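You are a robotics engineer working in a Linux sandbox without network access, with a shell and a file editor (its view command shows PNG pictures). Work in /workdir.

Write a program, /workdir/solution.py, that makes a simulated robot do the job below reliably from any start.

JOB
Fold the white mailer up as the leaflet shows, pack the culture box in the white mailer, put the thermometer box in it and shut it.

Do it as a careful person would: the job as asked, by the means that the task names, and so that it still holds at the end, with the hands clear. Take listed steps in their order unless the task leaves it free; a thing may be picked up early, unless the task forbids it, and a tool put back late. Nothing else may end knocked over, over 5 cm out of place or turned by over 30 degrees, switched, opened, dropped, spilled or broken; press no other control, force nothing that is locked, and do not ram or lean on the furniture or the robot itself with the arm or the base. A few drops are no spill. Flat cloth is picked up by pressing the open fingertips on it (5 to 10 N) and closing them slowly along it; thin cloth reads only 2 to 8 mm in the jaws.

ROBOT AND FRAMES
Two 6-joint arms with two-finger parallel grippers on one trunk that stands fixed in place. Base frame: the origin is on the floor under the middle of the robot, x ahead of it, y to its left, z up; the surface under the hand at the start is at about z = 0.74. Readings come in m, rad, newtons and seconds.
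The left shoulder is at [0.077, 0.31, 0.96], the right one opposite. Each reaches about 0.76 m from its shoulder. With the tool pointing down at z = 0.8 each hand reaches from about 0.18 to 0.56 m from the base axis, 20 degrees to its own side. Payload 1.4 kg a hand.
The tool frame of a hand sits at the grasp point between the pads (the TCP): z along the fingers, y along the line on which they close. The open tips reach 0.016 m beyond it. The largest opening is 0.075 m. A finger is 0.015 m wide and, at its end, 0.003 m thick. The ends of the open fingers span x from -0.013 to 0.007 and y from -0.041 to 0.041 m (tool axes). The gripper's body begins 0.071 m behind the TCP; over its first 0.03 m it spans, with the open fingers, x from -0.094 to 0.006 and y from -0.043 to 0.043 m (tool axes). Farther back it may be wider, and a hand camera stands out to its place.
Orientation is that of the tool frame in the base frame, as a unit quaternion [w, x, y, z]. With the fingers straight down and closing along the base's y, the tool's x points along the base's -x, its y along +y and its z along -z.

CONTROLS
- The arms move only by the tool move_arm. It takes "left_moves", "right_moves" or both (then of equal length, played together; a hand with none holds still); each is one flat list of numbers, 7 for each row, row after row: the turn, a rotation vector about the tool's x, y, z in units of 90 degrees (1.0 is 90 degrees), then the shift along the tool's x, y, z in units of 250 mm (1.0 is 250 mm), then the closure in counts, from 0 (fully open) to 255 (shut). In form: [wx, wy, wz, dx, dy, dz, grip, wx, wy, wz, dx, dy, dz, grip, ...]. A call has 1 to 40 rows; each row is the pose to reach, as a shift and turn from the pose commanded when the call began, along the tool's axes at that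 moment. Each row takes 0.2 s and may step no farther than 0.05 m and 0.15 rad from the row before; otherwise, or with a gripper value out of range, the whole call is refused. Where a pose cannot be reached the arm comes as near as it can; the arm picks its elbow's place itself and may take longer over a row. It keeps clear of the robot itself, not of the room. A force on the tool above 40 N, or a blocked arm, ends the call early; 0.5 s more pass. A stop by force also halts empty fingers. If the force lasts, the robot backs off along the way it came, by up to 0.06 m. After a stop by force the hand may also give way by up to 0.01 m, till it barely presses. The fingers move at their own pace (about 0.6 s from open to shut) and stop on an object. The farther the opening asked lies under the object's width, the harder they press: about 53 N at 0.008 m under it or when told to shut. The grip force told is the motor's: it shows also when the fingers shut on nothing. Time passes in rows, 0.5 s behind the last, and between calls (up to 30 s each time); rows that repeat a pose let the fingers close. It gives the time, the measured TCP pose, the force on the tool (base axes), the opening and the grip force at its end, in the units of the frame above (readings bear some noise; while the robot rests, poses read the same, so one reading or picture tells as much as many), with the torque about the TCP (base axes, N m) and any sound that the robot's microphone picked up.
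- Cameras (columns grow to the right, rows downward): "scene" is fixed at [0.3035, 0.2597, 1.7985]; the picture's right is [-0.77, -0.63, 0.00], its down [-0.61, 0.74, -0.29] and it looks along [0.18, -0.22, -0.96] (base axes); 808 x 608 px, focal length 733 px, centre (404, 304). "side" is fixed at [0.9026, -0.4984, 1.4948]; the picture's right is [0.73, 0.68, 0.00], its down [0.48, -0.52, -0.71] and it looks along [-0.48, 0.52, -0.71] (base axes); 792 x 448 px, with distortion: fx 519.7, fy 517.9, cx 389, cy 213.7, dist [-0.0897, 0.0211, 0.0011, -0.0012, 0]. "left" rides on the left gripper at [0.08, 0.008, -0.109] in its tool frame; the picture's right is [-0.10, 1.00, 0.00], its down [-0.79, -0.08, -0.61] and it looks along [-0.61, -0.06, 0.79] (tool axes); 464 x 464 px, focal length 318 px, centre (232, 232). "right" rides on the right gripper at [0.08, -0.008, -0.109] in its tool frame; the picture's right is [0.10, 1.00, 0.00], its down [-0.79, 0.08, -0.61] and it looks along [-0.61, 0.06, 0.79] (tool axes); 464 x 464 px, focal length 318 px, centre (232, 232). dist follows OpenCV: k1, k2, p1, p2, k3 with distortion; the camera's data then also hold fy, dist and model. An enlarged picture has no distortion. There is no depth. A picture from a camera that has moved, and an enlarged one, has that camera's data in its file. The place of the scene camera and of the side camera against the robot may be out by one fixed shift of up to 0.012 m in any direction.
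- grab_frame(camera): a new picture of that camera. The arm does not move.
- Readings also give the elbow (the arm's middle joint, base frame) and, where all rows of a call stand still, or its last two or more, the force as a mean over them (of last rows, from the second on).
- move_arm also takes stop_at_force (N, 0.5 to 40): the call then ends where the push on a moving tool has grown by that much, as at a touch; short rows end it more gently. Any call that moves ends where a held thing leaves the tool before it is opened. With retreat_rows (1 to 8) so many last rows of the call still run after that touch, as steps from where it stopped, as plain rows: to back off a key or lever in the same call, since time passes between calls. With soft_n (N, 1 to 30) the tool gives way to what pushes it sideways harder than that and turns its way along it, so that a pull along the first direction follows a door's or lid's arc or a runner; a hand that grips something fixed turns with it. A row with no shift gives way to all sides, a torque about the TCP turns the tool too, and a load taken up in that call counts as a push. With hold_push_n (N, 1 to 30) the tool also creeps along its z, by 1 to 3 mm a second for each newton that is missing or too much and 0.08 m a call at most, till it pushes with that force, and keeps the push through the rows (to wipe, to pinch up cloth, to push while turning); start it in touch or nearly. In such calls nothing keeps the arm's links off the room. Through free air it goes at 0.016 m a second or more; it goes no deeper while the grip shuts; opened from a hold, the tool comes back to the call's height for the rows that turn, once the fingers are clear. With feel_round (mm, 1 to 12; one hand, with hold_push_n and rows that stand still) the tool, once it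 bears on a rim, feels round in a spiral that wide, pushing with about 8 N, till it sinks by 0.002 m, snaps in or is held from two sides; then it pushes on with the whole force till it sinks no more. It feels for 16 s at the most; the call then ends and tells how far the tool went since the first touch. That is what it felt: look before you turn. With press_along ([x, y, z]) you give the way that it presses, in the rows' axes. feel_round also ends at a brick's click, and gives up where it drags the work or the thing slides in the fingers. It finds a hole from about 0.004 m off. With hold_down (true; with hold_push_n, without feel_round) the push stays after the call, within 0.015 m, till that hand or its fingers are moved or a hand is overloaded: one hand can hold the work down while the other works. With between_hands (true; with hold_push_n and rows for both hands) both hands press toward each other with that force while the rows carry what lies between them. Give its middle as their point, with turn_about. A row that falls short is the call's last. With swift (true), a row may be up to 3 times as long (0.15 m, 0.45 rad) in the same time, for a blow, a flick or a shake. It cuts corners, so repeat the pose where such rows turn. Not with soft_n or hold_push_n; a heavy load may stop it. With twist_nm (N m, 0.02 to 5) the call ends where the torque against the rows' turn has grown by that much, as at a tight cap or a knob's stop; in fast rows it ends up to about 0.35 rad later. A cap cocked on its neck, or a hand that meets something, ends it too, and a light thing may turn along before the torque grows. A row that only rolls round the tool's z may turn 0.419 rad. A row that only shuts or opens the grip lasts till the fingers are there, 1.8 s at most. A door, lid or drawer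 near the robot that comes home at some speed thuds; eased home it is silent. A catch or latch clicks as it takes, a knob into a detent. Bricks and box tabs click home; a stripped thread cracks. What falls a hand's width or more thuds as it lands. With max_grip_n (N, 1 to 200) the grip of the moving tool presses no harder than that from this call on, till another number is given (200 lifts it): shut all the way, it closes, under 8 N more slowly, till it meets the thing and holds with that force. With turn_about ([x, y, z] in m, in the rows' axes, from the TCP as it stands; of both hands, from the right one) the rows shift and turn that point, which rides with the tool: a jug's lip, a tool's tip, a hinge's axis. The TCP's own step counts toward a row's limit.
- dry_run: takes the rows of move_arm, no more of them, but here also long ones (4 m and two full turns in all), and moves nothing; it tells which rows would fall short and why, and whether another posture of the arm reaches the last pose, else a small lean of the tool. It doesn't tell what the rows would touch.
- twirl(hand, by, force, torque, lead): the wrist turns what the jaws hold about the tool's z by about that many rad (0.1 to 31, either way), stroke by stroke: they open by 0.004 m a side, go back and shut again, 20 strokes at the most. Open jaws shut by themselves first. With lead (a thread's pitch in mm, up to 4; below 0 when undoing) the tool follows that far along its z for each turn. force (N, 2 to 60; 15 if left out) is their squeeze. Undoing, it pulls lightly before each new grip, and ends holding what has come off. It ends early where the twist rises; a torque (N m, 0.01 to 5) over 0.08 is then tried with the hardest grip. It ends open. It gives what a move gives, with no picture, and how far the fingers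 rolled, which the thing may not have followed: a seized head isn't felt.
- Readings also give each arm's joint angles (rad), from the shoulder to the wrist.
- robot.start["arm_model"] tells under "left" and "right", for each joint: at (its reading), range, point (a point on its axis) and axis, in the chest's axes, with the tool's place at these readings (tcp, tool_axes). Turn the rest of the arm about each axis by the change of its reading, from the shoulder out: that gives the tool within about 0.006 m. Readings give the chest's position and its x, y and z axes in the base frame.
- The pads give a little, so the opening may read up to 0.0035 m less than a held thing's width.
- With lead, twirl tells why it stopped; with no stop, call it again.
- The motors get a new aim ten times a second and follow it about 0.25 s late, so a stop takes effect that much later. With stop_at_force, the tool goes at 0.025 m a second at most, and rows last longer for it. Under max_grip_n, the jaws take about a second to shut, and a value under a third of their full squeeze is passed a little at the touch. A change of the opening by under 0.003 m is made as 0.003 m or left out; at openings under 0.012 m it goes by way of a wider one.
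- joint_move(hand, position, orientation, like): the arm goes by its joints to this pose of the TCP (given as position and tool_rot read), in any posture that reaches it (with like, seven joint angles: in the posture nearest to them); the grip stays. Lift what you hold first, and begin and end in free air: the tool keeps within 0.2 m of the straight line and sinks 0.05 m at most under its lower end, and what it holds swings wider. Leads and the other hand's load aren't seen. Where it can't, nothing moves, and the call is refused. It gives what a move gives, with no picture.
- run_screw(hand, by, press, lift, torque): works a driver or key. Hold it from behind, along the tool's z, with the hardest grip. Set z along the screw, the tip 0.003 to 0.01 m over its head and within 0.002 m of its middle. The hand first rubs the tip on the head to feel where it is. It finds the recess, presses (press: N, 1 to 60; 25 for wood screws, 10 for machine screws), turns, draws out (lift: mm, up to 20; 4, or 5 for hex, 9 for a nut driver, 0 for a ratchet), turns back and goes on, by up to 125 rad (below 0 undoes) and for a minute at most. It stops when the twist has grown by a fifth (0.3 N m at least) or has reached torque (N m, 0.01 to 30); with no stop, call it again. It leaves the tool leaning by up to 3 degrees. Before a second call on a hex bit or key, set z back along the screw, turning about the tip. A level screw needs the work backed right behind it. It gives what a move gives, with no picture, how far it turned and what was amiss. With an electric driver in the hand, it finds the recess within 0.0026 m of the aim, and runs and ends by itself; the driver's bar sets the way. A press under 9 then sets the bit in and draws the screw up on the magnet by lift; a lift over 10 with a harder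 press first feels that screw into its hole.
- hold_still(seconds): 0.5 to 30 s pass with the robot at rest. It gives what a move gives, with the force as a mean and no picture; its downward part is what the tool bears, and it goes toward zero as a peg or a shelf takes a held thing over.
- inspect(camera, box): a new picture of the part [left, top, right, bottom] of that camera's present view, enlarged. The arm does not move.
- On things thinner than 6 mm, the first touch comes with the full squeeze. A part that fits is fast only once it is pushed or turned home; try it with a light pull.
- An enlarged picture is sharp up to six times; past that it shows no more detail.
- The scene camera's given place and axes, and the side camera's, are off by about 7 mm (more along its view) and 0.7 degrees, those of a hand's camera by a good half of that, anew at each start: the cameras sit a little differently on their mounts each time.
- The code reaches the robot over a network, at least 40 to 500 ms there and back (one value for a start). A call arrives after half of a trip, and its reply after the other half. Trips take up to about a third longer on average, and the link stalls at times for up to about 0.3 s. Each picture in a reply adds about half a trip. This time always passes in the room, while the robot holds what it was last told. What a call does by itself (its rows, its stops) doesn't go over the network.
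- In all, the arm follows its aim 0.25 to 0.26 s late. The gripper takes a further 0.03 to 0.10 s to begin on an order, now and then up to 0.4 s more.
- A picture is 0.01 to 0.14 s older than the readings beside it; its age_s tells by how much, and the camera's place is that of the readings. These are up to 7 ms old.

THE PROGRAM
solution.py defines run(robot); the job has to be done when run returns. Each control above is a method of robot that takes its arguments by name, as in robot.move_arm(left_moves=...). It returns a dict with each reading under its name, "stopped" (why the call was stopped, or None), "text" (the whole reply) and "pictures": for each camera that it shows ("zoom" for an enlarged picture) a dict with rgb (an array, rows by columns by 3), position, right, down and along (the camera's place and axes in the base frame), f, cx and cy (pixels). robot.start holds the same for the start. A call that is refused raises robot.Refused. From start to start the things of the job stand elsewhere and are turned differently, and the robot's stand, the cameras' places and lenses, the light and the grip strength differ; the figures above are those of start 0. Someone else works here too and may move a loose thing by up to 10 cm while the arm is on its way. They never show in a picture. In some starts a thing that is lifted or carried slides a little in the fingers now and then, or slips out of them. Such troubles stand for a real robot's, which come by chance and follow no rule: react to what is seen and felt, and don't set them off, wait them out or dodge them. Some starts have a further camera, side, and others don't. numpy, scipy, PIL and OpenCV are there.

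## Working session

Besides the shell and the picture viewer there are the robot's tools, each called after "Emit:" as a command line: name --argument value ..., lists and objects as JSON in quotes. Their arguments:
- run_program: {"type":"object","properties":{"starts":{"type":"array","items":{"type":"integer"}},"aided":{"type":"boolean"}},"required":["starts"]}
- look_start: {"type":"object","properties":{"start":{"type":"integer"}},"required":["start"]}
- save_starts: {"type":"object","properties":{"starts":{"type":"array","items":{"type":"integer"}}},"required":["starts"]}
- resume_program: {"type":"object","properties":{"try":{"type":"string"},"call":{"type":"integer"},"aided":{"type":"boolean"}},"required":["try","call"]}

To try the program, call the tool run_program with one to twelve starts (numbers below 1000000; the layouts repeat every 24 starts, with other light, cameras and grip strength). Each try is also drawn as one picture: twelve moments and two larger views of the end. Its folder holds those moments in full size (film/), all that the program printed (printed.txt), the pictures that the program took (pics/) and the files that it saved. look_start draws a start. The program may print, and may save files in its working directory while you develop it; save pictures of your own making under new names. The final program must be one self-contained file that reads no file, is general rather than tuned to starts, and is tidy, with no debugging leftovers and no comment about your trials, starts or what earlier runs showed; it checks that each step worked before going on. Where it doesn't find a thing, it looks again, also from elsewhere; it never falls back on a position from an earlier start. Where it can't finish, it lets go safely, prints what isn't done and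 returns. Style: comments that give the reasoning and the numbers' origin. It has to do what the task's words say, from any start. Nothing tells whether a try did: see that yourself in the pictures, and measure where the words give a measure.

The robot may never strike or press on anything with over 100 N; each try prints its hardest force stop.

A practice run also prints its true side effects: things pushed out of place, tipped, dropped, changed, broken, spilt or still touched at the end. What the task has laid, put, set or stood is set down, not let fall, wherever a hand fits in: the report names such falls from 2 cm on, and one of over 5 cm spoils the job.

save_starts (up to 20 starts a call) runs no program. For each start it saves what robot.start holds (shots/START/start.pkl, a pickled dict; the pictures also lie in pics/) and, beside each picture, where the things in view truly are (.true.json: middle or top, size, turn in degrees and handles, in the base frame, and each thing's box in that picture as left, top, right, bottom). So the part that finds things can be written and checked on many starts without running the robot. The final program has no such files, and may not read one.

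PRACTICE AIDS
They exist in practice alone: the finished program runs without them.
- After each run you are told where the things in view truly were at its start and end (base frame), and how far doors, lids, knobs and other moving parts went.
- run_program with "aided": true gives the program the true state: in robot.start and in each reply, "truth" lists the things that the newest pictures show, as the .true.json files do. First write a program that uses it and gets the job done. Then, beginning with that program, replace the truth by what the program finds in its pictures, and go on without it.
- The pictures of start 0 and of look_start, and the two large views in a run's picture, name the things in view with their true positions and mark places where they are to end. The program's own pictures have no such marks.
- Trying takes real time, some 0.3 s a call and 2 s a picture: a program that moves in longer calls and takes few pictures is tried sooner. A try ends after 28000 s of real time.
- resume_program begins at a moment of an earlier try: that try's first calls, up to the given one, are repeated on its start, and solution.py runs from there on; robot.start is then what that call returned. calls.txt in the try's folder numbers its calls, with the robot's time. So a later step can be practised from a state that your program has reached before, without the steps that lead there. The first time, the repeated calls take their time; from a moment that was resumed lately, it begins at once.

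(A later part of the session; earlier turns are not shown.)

```bash
cd /workdir; ls; ls src bak; wc -l src/*.py
```

```text
bak
build.py
geo0.py
geo1.py
mkdev.sh
mont.py
pics
runs
shots
sn.py
solution.py
src
src_bak060
start0
tools
v
bak:
solution_090.py
src_087
src_089
src_093
src_099
src_102

src:
__pycache__
a_base.py
b_model.py
c_see.py
c_shape.py
c_things.py
clear.py
d_rig.py
dev.py
dev0.py
e_survey.py
f_moves.py
g_fold.py
h_lid.py
i_plan.py
j_pack.py
k_push.py
kin0.py
l_job.py
plan.py
t_blank.py
t_cal.py
t_cal2.py
t_fing.py
t_fr.py
t_fr2.py
t_grip.py
t_kin.py
t_shape.py
t_util.py
x.py
   147 src/a_base.py
   133 src/b_model.py
   225 src/c_see.py
   154 src/c_shape.py
   153 src/c_things.py
    85 src/clear.py
   351 src/d_rig.py
    45 src/dev.py
    41 src/dev0.py
   161 src/e_survey.py
   247 src/f_moves.py
   269 src/g_fold.py
   141 src/h_lid.py
    99 src/i_plan.py
   311 src/j_pack.py
   110 src/k_push.py
    13 src/kin0.py
   158 src/l_job.py
   115 src/plan.py
    10 src/t_blank.py
    22 src/t_cal.py
    32 src/t_cal2.py
    57 src/t_fing.py
     9 src/t_fr.py
    17 src/t_fr2.py
    18 src/t_grip.py
    12 src/t_kin.py
    15 src/t_shape.py
     5 src/t_util.py
   156 src/x.py
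  3311 total
```

```bash
cd /workdir; cp -r src bak/src_109; cat src/g_fold.py
```

```text
from f_moves import *


def onward(keys, rest):
    """The keys of an arc that still lie ahead of a crease at rest (degrees)."""
    return [key for key in keys if key[0] > rest + 4]


# A side flap's three creases (outer wall, wall top, inner wall) in the states that it comes to rest in.
SIDE_CREASES = ("outer", "top", "inner")
CRACKED, SPRUNG, STANDING, LATCHED = (0, 0, 13), (50, 42, 66), (88, 70, 108), (90, 80, 99)


class Folder(Mover):
    """Steps 2 to 5 of the leaflet. A crease springs back to a good half of the angle that it
    was folded to, so whatever is to stand upright is folded over to about 160 degrees."""

    def on_front(self, side, gap=0):
        """Fingers astride the front wall: low, or higher up once the wrist would meet the folded tuck."""
        x, z, lean = (58, 46, 43) if self.degrees("tuck") > 30 else (48, 22, 33)
        return self.at(side, (x, -61.5 - gap / 15, z), (lean, 0, -90), gap)

    def hold_front(self, side, push=PRESS):
        hand = HAND_AT[side]
        self.travel(side, self.backed(self.on_front(side, 36), 75))
        self.arrive(hand, self.on_front(side, 36), step=0.016)
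        self.go(hand, self.on_front(side), rest=2)
        need(0.0005 < self.arms[hand].opening < 0.012 or self.fake, "the %s hand has missed the front wall" % hand)
        # The light mailer has gone along to where the fingers met.
        self.base = self.base @ pose(None, (self.tip_at(hand)[1] + FRONT_Y) * EY)
        self.go(hand, self.on_front(side).pushing(push))
        self.rep(hand, "holding")
        self.expect("front", side, 90, self.give["front"])

    def leave_front(self, side):
        self.go(HAND_AT[side], self.arms[HAND_AT[side]].goal.pushing(0), self.on_front(side, 24))
        self.leave(side, 75)

    def raise_front(self):
        if self.degrees("front") < 10:
            self.crack(1, (70, -51), (0, -1), 73.7, 18, -90, 42, 0.2)
            self.expect("front", 1, 20)
            self.look(("front", 0, 45))
            need(self.degrees("front") >= 10, "the front wall's crease has not broken")
        self.hold(-1, (35, 30, 3), (35, -5, 0))
        rest = self.degrees("front")
        low, high = (26, 40, -90), (24, 35, -90)
        keys = [(rest, (55, -135, -17), low, 75, 0), (rest + 2, (55, -115, -11), low, 75, (0, 2, 0.5))] + onward(
            [(35, (55, -107, -14), low, 75, (0, 2, 2)), (55, (55, -106, -7), low, 75, (0, 1, 3.5)),
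             (75, (55, -112, -1), low, 75, 4.5), (100, (55, -113, -2), high, 75, 5), (130, (55, -113, -2), high, 75, 5),
             (145, (55, -113, -1), high, 75, 9), (162, (55, -114, -1), high, 75, 20)], rest)
        aims = self.arc(1, "front", ["front"], keys, 1)
        self.travel(1, aims[0].shifted(0.05 * EZ))
        self.go("right", aims[0])
        self.sweep(1, aims)
        keys = [keys[-1], (140, (55, -113, -1), high, 75, 3), (90, (55, -113, -4), high, 75, 0),
                (75, (55, -150, -8), high, 75, 0)]
        self.go("right", *self.arc(1, "front", ["front"], keys, 1), step=0.02, rest=0)
        self.expect("front", 1, 86)
        self.leave(1, 20)
        self.leave(-1)

    def on_wing(self, back, wing, gap, push=0, out=0, swivel=None):
        """The right hand astride the right wing, its lower fingertip under the wing's root or out mm farther out."""
        angles = {**self.angles, "back": np.radians(back), ("wing", 1): np.radians(wing)}
        poses = panel_poses(np.eye(4), angles)
        lid, flap = poses["lid"][:3, :3], poses["wing", 1]
        # To stay within the wrist's range, the hand swivels on the wing as the lid rises.
        swivel = swivel or 20 - back / 2
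        aim = self.at(1, 1000 * apply(flap, [0.102, 0.19, 0]) + out * lid[:, 0], flap[:3, :3] @ attitude(1, 90, swivel, swivel),
                      gap, -1, push * lid[:, 2])
        aim.angles, aim.axes = angles, self.base[:3, :3] @ lid
        return aim

    def lift_lid(self):
        """The back wall has no free edge, so its crease is broken by lifting the lid, and that by a wing."""
        if self.degrees("wing") < 11:
            self.crack(1, (79, 197), (1, 0), 67.5, 39, 0, 40)
            self.expect("wing", 1, 20)
            self.look((("wing", 1), 0, 45))
            need(self.degrees("wing") >= 11, "the wing's crease has not broken")
        self.hold(-1, (40, -18, 3), (20, 0, -90))
        # With the wing under 35 degrees, the hand's body would lie on the table.
        rest, wing = max(0, self.degrees("back")), max(35, self.degrees("wing"))
        entry = self.on_wing(rest, 35, 50 + wing - 35, out=60).shifted(-0.002 * EZ)
        self.travel(1, entry.shifted(0.06 * EZ))
        self.arrive("right", entry)
        # Between fingers 8 mm apart the wing can swivel, but it cannot fold up and slip away.
        self.go("right", self.on_wing(rest, wing, 36), self.on_wing(rest + 2, wing, 8), step=0.006)
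        self.expect("back", 1, 38)
        # The crease gives at about 20 degrees and 3 N; beyond 80 degrees the lid would meet the left hand.
        self.sweep(1, [self.on_wing(a, np.interp(a - rest, (0, 35), (wing, 20)), 8, np.interp(a, (0, 15, 25, 40), (0.3, 3, 3, 2)))
                       for a in np.linspace(rest + 2, 78, int((78 - rest) / 7) + 1)], 3)
        self.go("right", self.on_wing(66, 20, 8), self.on_wing(52, 20, 8), self.on_wing(36, 20, 24), step=0.02, rest=0)
        self.leave(1, 70)
        self.leave(-1)

    def raise_back(self):
        """On the floor, the hand that holds the mailer would be in the lid's way; it presses on a side flap."""
        self.hold(-1, (196, -10, 3), (25, 20, 60), 50)
        keys = [(min(36, self.degrees("back") - 4), (84, 183, -14), (76, 13, 18), 0, 0),
                (55, (78, 174, -9), (78, 3, 35), 0, 1.6), (70, (74, 164, -6), (72, -7, 55), 0, 2),
                (82, (72, 158, -5), (69, -10, 58), 0, 2.2), (110, (68, 146, -5), (52, -28, 60), 0, 2.8),
                (135, (66, 121, -3), (36, -30, 60), 0, 4.5), (145, (66, 120, -3), (32, -30, 60), 0, 16),
                (160, (66, 120, -2), (28, -30, 60), 0, 24)]
        aims = self.arc(1, "back", ["back"], keys)
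        self.travel(1, self.backed(aims[0], 90))
        self.go("right", aims[0])
        self.sweep(1, aims, 5)
        # Held for a while, a crease sets a few degrees more.
        self.go("right", self.arms["right"].goal, rest=15)
        keys = [keys[-1], keys[-3][:4] + (2,), keys[-4][:4] + (1,), (95, (76, 150, -6), (62, -15, 60), 0, 0),
                (86, (110, 150, -10), (60, -3, 50), 0, 0), (82, (180, 150, -14), (50, 15, 30), 0, 0)]
        self.go("right", *self.arc(1, "back", ["back"], keys), step=0.02, rest=0)
        self.expect("back", 1, 82)
        self.leave(1, 30)
        self.leave(-1)

    def fold_ear(self, side, ear):
        way = 1 if ear == "back ear" else -1
        postures = {-1: [(25, 45, -80), (38, 22, -84), (45, 14, -86), (46, 8, -86), (45, 2, -88), (41, -5, -94)],
                    1: [(58, 0, -4), (60, -2, -8), (60, 8, -10), (60, 29, -7), (43, 62, -32), (51, 65, -30)]}[way]
        # Behind a back ear there is room to come down farther off it.
        keys = [(min(self.degrees(ear, side), 0) - 12, (152, 84 * way, -10 - 4 * way), postures[0], 0, 0)] + [
            (angle, (145, 84 * way, -6), posture, 0, push)
            for angle, posture, push in zip((10, 50, 90, 130, 166 + 3 * way), postures[1:], (0.8, 1.3, 1.6, 1.7, 2))]
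        aims = self.arc(side, ear, [ear], keys)
        self.travel(side, self.backed(aims[0], 35).shifted(0.025 * EZ))
        self.go(HAND_AT[side], aims[0])
        self.sweep(side, aims, 2)
        back = [keys[-1], keys[-2][:4] + (0.7,), keys[-3][:4] + (0,), (60,) + keys[2][1:4] + (0,)]
        self.go(HAND_AT[side], *self.arc(side, ear, [ear], back), step=0.02, rest=0)
        self.expect(ear, side, 85)
        self.leave(side, 50)

    def loose_ears(self, side):
        return [ear for ear in ("front ear", "back ear") if self.degrees(ear, side) < 66]

    def fold_ears(self, side):
        self.hold_front(-side)
        for ear in self.loose_ears(side):
            self.fold_ear(side, ear)
        self.leave_front(-side)

    def right_back(self):
        """Stand the back wall up again, and straighten the wing by which it was lifted. Leaning out, the wall
        lifts its ears under the wall top's crease; bent, the wing stands in the rising side flap's way."""
        rest, wing = self.degrees("back"), self.degrees("wing")
        upright = 88.5 - self.degrees("lid") / 2
        aims = [self.on_wing(*key, swivel=-38) for key in [
            (rest, wing, 0), (upright, 5, 0, 0.5), (upright, -13, 0), (upright, -3, 0)]]
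        start, end = (Aim(aim.t, 0.05) for aim in (aims[0], aims[-1]))
        self.travel(1, self.backed(start, 75))
        self.go("right", start, step=0.016, rest=0)
        self.go("right", *aims[:3], rest=5)
        self.go("right", aims[3], rest=2)
        self.go("right", end)
        self.expect("back", 1, 88)
        self.expect("wing", 1, 0)
        self.leave(1, 70)

    def expect_side(self, side, state, give=LOOSE):
        for crease, degrees in zip(SIDE_CREASES, state):
            self.expect(crease, side, degrees, give)

    def latched(self, side):
        return self.felt_home("outer", side)

    def look_at_side(self, side):
        states = [] if self.latched(side) else [CRACKED, SPRUNG, STANDING]
        self.look(guesses=[{(crease, side): v for crease, v in zip(SIDE_CREASES, state)} for state in states])

    def fold_side(self, side):
        """Lift a side flap and fold it over the ears, till its two walls lie between the fingers."""
        hand = HAND_AT[side]
        flat_still = self.degrees("outer", side) < 25
        if flat_still and self.degrees("inner", side) < 6:
            self.crack(side, (167, -5), (1, 0), 68, 24, 0, 33)
            self.expect("inner", side, CRACKED[2])
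            self.look((("inner", side), 0, 40))
            need(self.degrees("inner", side) >= 6, "the side flap's crease has not broken")
        self.hold_front(-side)
        if not self.latched(1):
            self.right_back()
        self.clicks = 0
        low, near, far = (54, 16, 0), (185, -18, -1), (215, -18, -1)
        over = ((89, 92, 38), far, (28, 62, 0), 45, (2, 0, 1.5))
        if flat_still:
            entry = self.at(side, (255, -15, 7), low)
            self.travel(side, entry.shifted(0.06 * EZ))
            self.go(hand, entry, self.at(side, (226, -15, 6), low), step=0.008)
            # The first crease to yield takes all the bend; pushed near the inner crease, that is the top one.
            # The other finger passes the wall top wide open, and then closes in to keep the outer wall upright.
            keys = [((0, 0, 14), (219, -16, -6), low, 0, 0.3), ((15, 10, 30), far, (52, 19, 0), 0, 1),
                    ((50, 8, 26), (205, -18, -1), (47, 23, 0), 0, 1.2), ((86, 8, 25), near, (42, 28, 0), 0, 2),
                    ((90, 16, 27), near, (40, 30, 0), 20, (1, 0, 6)), ((90, 45, 27), near, (36, 37, 0), 38, (1.5, 0, 7.5)),
                    ((90, 70, 27), near, (34, 42, 0), 25, (5, 0, 8)), ((90, 96, 30), near, (32, 46, 0), 21, (8.7, 0, 5.2)),
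                    ((90, 96, 33), (195, -18, -1), (29, 54, 0), 30, (4.5, 0, 2.5)), over]
        else:
            # It has been folded before. The lower finger stands it up, and the upper one presses the wall top flat:
            # pushed anywhere else, only the inner crease would give now.
            keys = [((angle, 0, 0), (148, -18, depth), (lean, 15, 0), gap, push) for angle, depth, lean, gap, push in [
                (40, -14, 64, 70, 0), (55, -4, 66, 66, 0.5), (90, -1, 72, 42, 2.5)]]
            aims = self.arc(side, "outer", SIDE_CREASES, keys, -1)
            self.travel(side, self.backed(aims[0], 50))
            self.go(hand, *aims)
            self.go(hand, *(self.at(side, (92, -18, z), (72, 15, 0), 42, 1, push)
                            for z, push in ((69, (-2.5, 0, -1)), (64, (-6, 0, -27)))), step=0.006, rest=3)
            keys = [((90, 55, 66), (183, -18, -1), (62, 17, 0), 34, (3, 0, 0)), ((90, 70, 55), near, (36, 37, 0), 26, (3, 0, 1)), over]
        self.sweep(side, self.arc(side, "inner", SIDE_CREASES, keys, 1), 2)
        self.expect_side(side, STANDING)
        self.arms[hand].grip_limit = 25
        keys = [over, ((89, 92, 55), far, (27, 74, 0), 39, 1), ((89, 94, 66), (227, -16, -1), (24, 90, 0), 29, 0)]
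        self.go(hand, *self.arc(side, "inner", SIDE_CREASES, keys, 1), step=0.008)
        need(self.arms[hand].opening < 0.036, "the side flap has not folded in between the fingers")
        self.latch_side(side)
        self.travel(side, self.aside(side, self.arms[hand].goal), self.ready(side))
        self.leave_front(-side)

    def latch_side(self, side):
        """A hard pinch drags the tabs over the floor to their slots. It has to be low: higher up, the
        pads' friction locks the inner wall. A lighter pinch, slid down, then makes the tabs click in."""
        hand = HAND_AT[side]
        arm = self.arms[hand]

        def astride(z, gap=0.0, push=0):
            return self.at(side, (100, -16, z), (24, 90, 0), gap, push=(0, 0, -push))

        arm.grip_limit = 200
        self.go(hand, astride(12, push=-3), rest=4)
        self.rep(hand, "pinched")
        # With the tabs over their slots, the two walls read 8.5 mm between the fingers.
        thick, gap = 1000 * arm.opening, 0
        arm.grip_limit = 14
        self.go(hand, astride(12), rest=3)
        for stroke in range(3):
            if self.clicks >= 2:
                break
            if stroke or self.reply[hand + "_grip_force"] > 27:
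                # A new grip, also where the gripper has not eased. Its least step is 3 mm; 2.5 mm under a width give 16 N.
                self.go(hand, astride(12, thick + 3.4), astride(22, thick + 3.4), rest=2)
                gap = thick - 2.5
                self.go(hand, astride(22, gap), rest=3)
            # The pads begin to slide at a push about as great as their squeeze.
            for force in (17, 21, 25):
                if self.clicks < 2 and self.tip_at(hand)[2] > 0.009:
                    self.go(hand, astride(12, gap, force), step=0.008)
            self.rep(hand, "slid")
            self.go(hand, astride(12, gap, 4), rest=0)
        arm.grip_limit = 200
        self.go(hand, astride(12, 30))
        self.go(hand, astride(90, 30), step=0.02, rest=0)
        if thick < 10.5 and self.clicks < 2:
            self.press_top(side)
        if self.clicks >= 2:
            self.expect_side(side, LATCHED, FIRM)
            for crease in ("front ear", "back ear", "front"):
                self.expect(crease, side, 90, FIRM)

    def press_top(self, side):
        """Tabs that stand in their slots go home under a push on the wall top's inner edge."""
        hand, aim = HAND_AT[side], self.at(side, (97.5, -8, 67), (12, 50, -90))
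        self.travel(side, self.backed(aim, 25))
        self.arrive(hand, self.backed(aim, 6))
        for force in (10, 24):
            if self.clicks < 2:
                self.go(hand, aim, aim.pushing(-force * EZ), step=0.008, rest=2)
                self.rep(hand, "pressed")
        self.go(hand, aim, self.backed(aim, 30), rest=0)
```

```bash
cd /workdir; cat src/f_moves.py; cat src/l_job.py
```

```text
from e_survey import *


# ------------------------------------------------------ moves at the mailer
# Places are given in mm in the mailer's frame and for its right half (x > 0), which
# the right hand serves; with side = -1 they are mirrored for the left hand.
HAND_AT = {1: "right", -1: "left"}
SIDE_OF = {"right": 1, "left": -1}
PRESS = (0, 0, -20)
# How far a crease may be off its expected angle (rad): unbroken or latched, and once worked on.
FIRM, LOOSE = 0.01, 0.1
# The share of its fold that a crease keeps when it is let go.
SET = 0.56


def attitude(side, lean, bearing, roll):
    """Tool axes in the mailer's frame, from degrees. The hand leans towards its own side
    (bearing 0) or the front (90); its camera faces the front (roll 0) or the middle (90)."""
    lean, bearing, roll = np.radians([lean, bearing, roll])
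    axis = [np.sin(bearing), side * np.cos(bearing), 0]
    return turn(axis, lean) @ turn(EZ, -side * roll) @ frame(-EZ, -EY)


def tipping(angle):
    """The floor's front raised about the back wall's crease."""
    return about(FRONT_Y * EY, -EX, angle)


def levelled(base):
    """Where the floor comes to lie when it is pressed down."""
    base = base @ tipping(-np.arcsin(base[2, 1]))
    return pose(turn(EZ, np.arctan2(base[1, 0], base[0, 0])), [*base[:2, 3], TABLE])


def of(panel, side):
    """The name of a panel on one side."""
    return panel if panel in PANELS else (panel, side)


class Mover(Survey):
    """Keeps track of the mailer's place and creases, and moves the hands in its frame."""

    def __init__(self, robot):
        super().__init__(robot)
        self.angles = dict.fromkeys(CREASES, 0.0)
        self.give = dict.fromkeys(CREASES, FIRM)

    def degrees(self, crease, side=1):
        return np.degrees(self.angles[of(crease, side)])

    def expect(self, crease, side, degrees, give=LOOSE):
        self.angles[of(crease, side)], self.give[of(crease, side)] = np.radians(degrees), give

    def felt_home(self, crease, side=1):
        """Whether a crease is known by touch or sound to be folded."""
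        return self.give[of(crease, side)] == FIRM and self.degrees(crease, side) > 45

    def panels(self):
        return np.array(list(panel_poses(self.base, self.angles).values()))

    def pictures(self, base):
        """The mailer as the scene camera and both hands see it."""
        corners = np.concatenate(panel_corners(base, self.angles))
        return [self.scene_picture(corners, 25)] + [self.hand_picture(hand) for hand in HANDS]

    def look(self, *searches, guesses=(), tips=()):
        """Measure the mailer anew, with both hands clear of it. Each search is (crease, least,
        most degrees) for a crease that has been worked on, and each guess gives the degrees of
        several creases that might have come to rest so; the rest is followed up from where it was.
        tips are degrees by which a lid that lies on the table might have tipped the floor up."""
        for hand, arm in self.arms.items():
            if arm.jolted:
                self.take_over(hand)
        for crease in [search[0] for search in searches] + [crease for guess in guesses for crease in guess]:
            self.give[crease] = LOOSE
        # A wall that is up but not yet latched sags whenever it is jogged.
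        sags = [(wall, self.degrees(wall) - 27, min(96, self.degrees(wall) + 12)) for wall in ("back", "front")
                if self.give[wall] == LOOSE and self.degrees(wall) > 40 and wall not in [s[0] for s in searches]]

        def fitted(base):
            pics = self.pictures(base)
            starts = [self.angles] + [{**self.angles, **{c: np.radians(v) for c, v in g.items()}} for g in guesses]
            starts = [(base, start) for start in starts] + [(base @ tipping(a), {**self.angles, "back": a}) for a in np.radians(tips)]
            best = max((fit_shape(pics, *start, self.give, (20, 12, 6, 3, 3)) for start in starts), key=lambda fit: fit.score)
            for search in sags + list(searches):
                best = best.searched(self.give, *search)
            return best

        # A true fit finds over 70 % of the edges; a false one comes to about 50 % on the wood's grain.
        shape = fitted(self.base)
        if shape.share() < 0.68:
            pics = [self.scene_picture()] + shape.pics[1:]
            rough = find_mailer(pics[0], self.base, self.angles, 45, 0.16)
            moved = fit_shape(pics, rough, self.angles, self.give, (20, 20, 12, 6, 3)).base
            shape = max(shape, fitted(moved), key=lambda fit: fit.share())
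        need(shape.share() > 0.57, "the mailer does not look as it should")
        self.base = levelled(shape.base)
        self.angles.update({crease: a for crease, a in shape.angles.items() if self.give[crease] == LOOSE})
        return shape

    def at(self, side, point, posture, gap=0, finger=0, push=(0, 0, 0)):
        """An aim with a fingertip at point. finger 0 is the middle between the tips, 1 the
        finger that is nearer the mailer's middle at roll 0, and -1 the other."""
        mirror = np.array([side, 1, 1])
        r = attitude(side, *posture) if np.ndim(posture) == 1 else posture
        y = side * finger * 0.522 * gap / 1000
        tip = mirror * np.asarray(point, float) / 1000
        return Aim(self.base @ pose(r, tip - r @ [0, y, TIP_Z]), gap / 1000, self.base[:3, :3] @ (mirror * push), y)

    def tip_at(self, hand):
        """Where the fingertip that a hand works with is, in the mailer's frame (m)."""
        return apply(inv(self.base), self.arms[hand].tip())

    def arc(self, side, panel, creases, keys, finger=0):
        """Aims that keep a fingertip behind a panel while creases fold.

        Each key is (angle, place, posture, opening, push), with place and push as they would be
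        in the flat blank; a push of one number is square to the panel.
        """
        keys = np.array([np.hstack([*key[1:4], key[4] * (1 if np.ndim(key[4]) else EZ), key[0]]) for key in keys], float)
        mirror, aims = np.array([side, 1, 1]), []
        for a, b in zip(keys, keys[1:]):
            n = int(np.abs(b - a)[10:].sum() / 8) + 1
            for k in (a + (b - a) * i / n for i in range(bool(aims), n + 1)):
                angles = {**self.angles, **{of(crease, side): np.radians(v) for crease, v in zip(creases, k[10:])}}
                t = panel_poses(np.eye(4), angles)[of(panel, side)]
                aims.append(self.at(side, 1000 * mirror * apply(t, mirror * k[:3] / 1000), k[3:6], k[6], finger,
                                    mirror * (t[:3, :3] @ (mirror * k[7:10]))))
                aims[-1].angles, aims[-1].axes = angles, self.base[:3, :3] @ t[:3, :3]
        return aims

    def sweep(self, side, aims, most=6, backer=None, limit=0.028):
        """Push along an arc. The arm gives 5 mm for each newton, so after every few aims the
        push is corrected, by most newtons at most, for what the fingertip lags behind; while
        it lags by over 5 mm, the arc waits for it, and at limit (m) it is given up. A backer
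        is a hand that holds the work and has to push back as hard."""
        hand, extra = HAND_AT[side], np.zeros(3)
        arm = self.arms[hand]
        holding = self.arms[backer].goal if backer else None
        for k in list(range(0, len(aims), 2)) + [len(aims) - 1]:
            part = aims[k:k + 2]
            axes = part[-1].axes
            for _ in range(3):
                paths = {hand: through(arm.goal, [aim.pushing(aim.push + aim.axes @ extra) for aim in part])}
                if backer:
                    paths[backer] = [holding.pushing(holding.push - aim.push * [0.8, 0.8, 0]) for aim in paths[hand]]
                self.follow(**paths)
                self.trace(hand, axes)
                spent = np.linalg.norm(extra) > 0.95 * most
                extra += 0.6 * axes.T @ arm.shortfall()
                extra *= min(1, most / (np.linalg.norm(extra) + 1e-9))
                lag = axes[:, 2] @ arm.miss()
                if lag < 0.005 or spent:
                    break
                part = part[-1:]
            need(lag < limit, "the %s hand is held up" % hand)

    def ready(self, side):
        """Where a hand waits: beside the mailer, clear of all its flaps."""
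        return self.at(side, (240, -45, 170), (45, 10, -10), 75)

    def travel(self, side, *aims):
        """Through free air by way of these aims."""
        hand, path = HAND_AT[side], []
        for aim in aims:
            path += self.swing(hand, aim, path[-1] if path else None)
        self.follow(0, **{hand: path})

    def backed(self, aim, by):
        """An aim drawn back along its fingers."""
        return aim.shifted(-by / 1000 * aim.t[:3, 2])

    def hold(self, side, point, posture, height=80):
        """Press a flat panel to the table."""
        hand, aim = HAND_AT[side], self.at(side, point, posture)
        self.travel(side, self.aside(side, self.backed(aim, height)), self.backed(aim, height))
        self.go(hand, self.backed(aim, 12), step=0.02, rest=0)
        self.go(hand, aim, aim.pushing(PRESS), step=0.007)
        # A call is stopped at 40 N; short of that, the harder the better.
        self.go(hand, aim.pushing(PRESS - np.clip(32 - self.reply[hand + "_force"][2], -8, 15) * EZ))

    def draw_back(self, hand, by):
        """Stop pushing and go back along the fingers or, where the arm cannot follow that, more upwards."""
        arm = self.arms[hand]
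        aim = arm.goal.pushing(0)
        ends = [self.backed(aim, (1 - s) * by).shifted(s * by / 1000 * EZ) for s in (0, 0.5, 1)]
        self.go(hand, aim, max(ends, key=lambda end: min(0, arm.nearest_angles(end)[1])), step=0.02, rest=0)

    def leave(self, side, height=80):
        """Draw a hand back and take it aside."""
        hand = HAND_AT[side]
        self.draw_back(hand, height)
        self.travel(side, self.aside(side, self.arms[hand].goal), self.ready(side))

    def aside(self, side, aim):
        """An aim moved up and out of the mailer, where the hand can turn without meeting the lid."""
        x, y, z = 1000 * apply(inv(self.base), aim.tip())
        aim = aim.shifted(self.base[:3, :3] @ [side * max(0, 150 - side * x), 0, max(0, 110 - z)] / 1000)
        while self.margin(side, aim) < min(0.08, self.margin(side, self.ready(side)) - 0.01):
            aim = aim.towards(self.ready(side), 0.15)
        return aim

    def margin(self, side, aim):
        return self.arms[HAND_AT[side]].motor_angles(aim.t)[1]

    def crack(self, side, point, outward, span, lean, roll, to=40, slant=0.0):
        """Break a crease of the flat blank with one hand.

        Nothing fits under flat board. So one fingertip presses at point, just inside the
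        crease, and the other closes on the flap's edge. The hand then rolls about the first
        tip, and the second pad lifts the edge by friction. A push that slants inwards gives
        that pad more of the squeeze, and the first tip less.
        """
        hand = HAND_AT[side]
        arm = self.arms[hand]
        way = -np.r_[slant * np.array(outward), 1]
        outward = np.array([side * outward[0], outward[1], 0])
        upright = attitude(side, lean, 90 * abs(outward[0]), roll)
        finger = -side * np.sign(upright[:, 1] @ outward)

        def pinch(degrees, gap, squeeze=0, push=22):
            rolled = turn(np.cross(outward, EZ), np.radians(degrees)) @ upright
            aim = self.at(side, (*point, 3), rolled, gap, finger, push * way)
            aim.gap -= squeeze / 1000
            return aim

        # Rolled by -3.5 degrees, the outer tip is down on the table, 3 mm under the inner one.
        start = pinch(-3.5, 75, push=0)
        self.travel(side, start.shifted(0.07 * EZ))
        self.arrive(hand, start.shifted(0.01 * EZ), step=0.02)
        self.go(hand, start, pinch(-3.5, 75, push=8), step=0.005)
        # The edge takes about 2.5 N to lift and the inner tip slips at 11 N (friction is 0.5).
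        arm.grip_limit = 9 + 11 * slant
        gap = span / 1.044 - 1.5
        self.go(hand, pinch(-3.5, gap, push=8), rest=3)
        self.go(hand, pinch(-3.5, gap), pinch(-3.5, gap, 12), rest=2)
        gap = 1000 * arm.opening
        # The edge comes 3 mm nearer to the inner tip as it rises, and that tip slips into the crease.
        self.go(hand, pinch(-3.5, gap, 12), pinch(3, gap, 12), step=0.002, rest=0)
        self.go(hand, pinch(to, gap - 3, 17), step=0.008)
        self.rep(hand, "rolled")
        arm.grip_limit = 200
        # Fingers that have lost the edge stay as they are: opening them would drive the lower tip into the table.
        gap = 75 if 1000 * arm.opening > gap - 17 else 1000 * arm.opening
        self.go(hand, pinch(to, gap), pinch(to, gap, push=0), pinch(to / 2, gap).shifted(0.04 * EZ),
                start.shifted(0.08 * EZ), step=0.016, rest=0)
        self.travel(side, self.ready(side))
from k_push import *


# ------------------------------------------------------------------ the job
class Job(Arranger):
    """The steps in their order; each is checked in pictures, and repeated if it has not worked."""

    def __init__(self, robot):
        super().__init__(robot)
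        self.shut = False

    def withdraw(self, hand):
        """Stop pushing, set down what the hand carries, open it, and draw it back from the work."""
        arm = self.arms[hand]
        self.resume(hand)
        if arm.carrying and arm.way_back:
            self.go(hand, *arm.way_back, rest=2)
        while arm.carrying and arm.opening > 0.02 and arm.miss()[2] > -0.006 and arm.goal.tip()[2] > TABLE + 0.012:
            self.go(hand, arm.goal.shifted(-0.008 * EZ), rest=2)
        arm.carrying, arm.grip_limit = False, 200
        self.go(hand, Aim(arm.goal.t, min(OPEN, arm.opening + 0.02)))
        if self.degrees("front") < 10:
            self.draw_back(hand, 70 * (lowest(arm.goal.t) < TABLE + 0.05))
            self.park(hand)
        elif lowest(arm.goal.t) < TABLE + 0.14:
            self.leave(SIDE_OF[hand], 70)
        else:
            self.travel(SIDE_OF[hand], self.aside(SIDE_OF[hand], arm.goal), self.ready(SIDE_OF[hand]))

    def let_go(self):
        """After a mishap the hand that works goes first, and the one that holds the work down last."""
        for hand in sorted(HANDS, key=lambda hand: np.linalg.norm(self.arms[hand].goal.push)):
            for _ in range(3):
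                try:
                    self.withdraw(hand)
                    break
                except (Trouble, self.robot.Refused):
                    self.take_over(hand)

    def attempt(self, what, action):
        """Whether an action went through without a mishap."""
        try:
            action()
            return True
        except (Trouble, self.robot.Refused) as trouble:
            print("While %s: %s" % (what, trouble))
            self.let_go()
            return False

    def step(self, what, done, work, check, tries=3, enough=None):
        """Work and check till a step is done. If it never is, the job goes on only if that is enough."""
        for _ in range(tries):
            if done():
                return
            self.attempt(what, work)
            need(self.attempt(what, check) or self.attempt(what, check), "the outcome of %s cannot be seen" % what)
        need((enough or done)(), "%s did not come right in %d tries" % (what, tries))

    def put_aside(self, name, swept=()):
        self.step("moving the %s aside" % name, lambda: self.better_place(name, swept) is None,
                  lambda: self.move_box(name, self.better_place(name, swept)),
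                  lambda: (self.find_box(name, self.hand_for(name)), self.park(self.hand_for(name))), enough=lambda: True)

    def lay_out(self):
        self.map_table()
        swept = self.swept()
        for name in SIZES:
            self.put_aside(name, swept)
        self.push_into_place()

    def push_into_place(self):
        self.step("laying the blank out", self.laid_out, self.push_blank, self.find_blank, 16, lambda: self.laid_out(2))
        for side in HAND_AT:
            self.travel(side, self.ready(side))
        self.look()

    def fold(self, what, done, work, check, tries=3, enough=None):
        """A step at the mailer, which is first put back if it has been shoved or moved."""
        def placed_work():
            if self.degrees("front") < 45 and not self.laid_out(2):
                self.park(*HANDS)
                self.push_into_place()
            elif self.degrees("front") > 70 and self.degrees("lid") < 25 and not 5 < self.degrees("back") < 27:
                self.step("putting the mailer back", lambda: self.laid_out(1.2), self.drag_mailer, self.look, 2, lambda: True)
            work()

        self.step(what, done, placed_work, check, tries, enough)

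    def fold_walls(self):
        def ears(ear, wall):
            return [((ear, side), -60, 20) for side in HAND_AT if self.degrees(wall) > 45]

        self.fold("raising the front wall", lambda: self.degrees("front") > 79, self.raise_front,
                  lambda: self.look(("front", 0, 110), *ears("front ear", "front")), 4, lambda: self.degrees("front") > 70)
        self.fold("lifting the lid", lambda: self.degrees("back") > 27, self.lift_lid,
                  lambda: self.look(("back", 0, 60), (("wing", 1), 0, 60), tips=(0, 7, 14, 21)), 4)
        self.fold("raising the back wall", lambda: self.degrees("back") > 79, self.raise_back,
                  lambda: self.look(("back", 0, 110), ("lid", -20, 40), (("wing", 1), 0, 45), *ears("back ear", "back")),
                  4, lambda: self.degrees("back") > 70)
        self.goal = BEST_X

    def fold_in_ears(self):
        for side in HAND_AT:
            self.fold("folding the ears in", lambda: not self.loose_ears(side), lambda: self.fold_ears(side),
                      lambda: self.look((("front ear", side), -50, 110), (("back ear", side), -50, 110)))

    def fold_sides(self):
        for side in HAND_AT:
            self.fold("folding a side wall", lambda: self.latched(side), lambda: self.fold_side(side),
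                      lambda: self.look_at_side(side), 6)

    def pack_box(self, name):
        def work():
            self.put_aside(name)
            self.pack(name)

        self.fold("packing the " + name, lambda: name in self.packed, work, lambda: self.look_for(name), 5)

    def fold_flaps(self):
        self.attempt("looking into the mailer", self.look_inside)
        self.fold("making room for the wings", lambda: not self.astray, lambda: self.draw_in(*self.astray[0]),
                  self.look_inside, 4, lambda: True)
        self.fold("folding the tuck", lambda: self.felt_home("tuck"), self.fold_tuck, self.look)
        for side in HAND_AT:
            self.fold("folding a wing", lambda: self.degrees("wing", side) > 84, lambda: self.fold_wing(side),
                      lambda: self.look((("wing", side), 0, 120)))

    def look_at_lid(self):
        """A lid that has not caught springs back to about 55 degrees, with the tuck in plain view."""
        shape = self.look(("lid", -5, 92), guesses=[{"lid": lid, "tuck": tuck} for lid, tuck in ((55, 55), (55, 66), (55, 97), (25, 66), (10, 66))])
        self.shut = self.degrees("lid") > 86 and min(self.seen_through(shape, lid) for lid in (58, 70, 80)) > 0.5
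        if not self.shut and self.degrees("lid") > 86:
            self.expect("lid", 1, 55)
            self.expect("tuck", 1, 62)

    def close(self):
        self.fold("shutting the lid", lambda: self.shut, self.shut_lid, self.look_at_lid, 4)
        self.park(*HANDS)

    def stages(self):
        return [("finding the blank", self.survey), ("laying the work out", self.lay_out),
                ("raising the front and back walls", self.fold_walls), ("folding the ears in", self.fold_in_ears),
                ("folding the side walls", self.fold_sides), ("packing the culture box", lambda: self.pack_box(CULTURE)),
                ("packing the thermometer box", lambda: self.pack_box(THERMOMETER)),
                ("folding the tuck and the wings", self.fold_flaps), ("shutting the lid", self.close)]


def run(robot):
    job = Job(robot)
    stages = job.stages()
    for k, (_, stage) in enumerate(stages):
        try:
            stage()
        except (Trouble, robot.Refused) as trouble:
            job.let_go()
            print("Stopped: %s. Not done: %s." % (trouble, ", ".join(name for name, _ in stages[k:])))
            return
    print("The mailer is folded, packed and shut.")
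```

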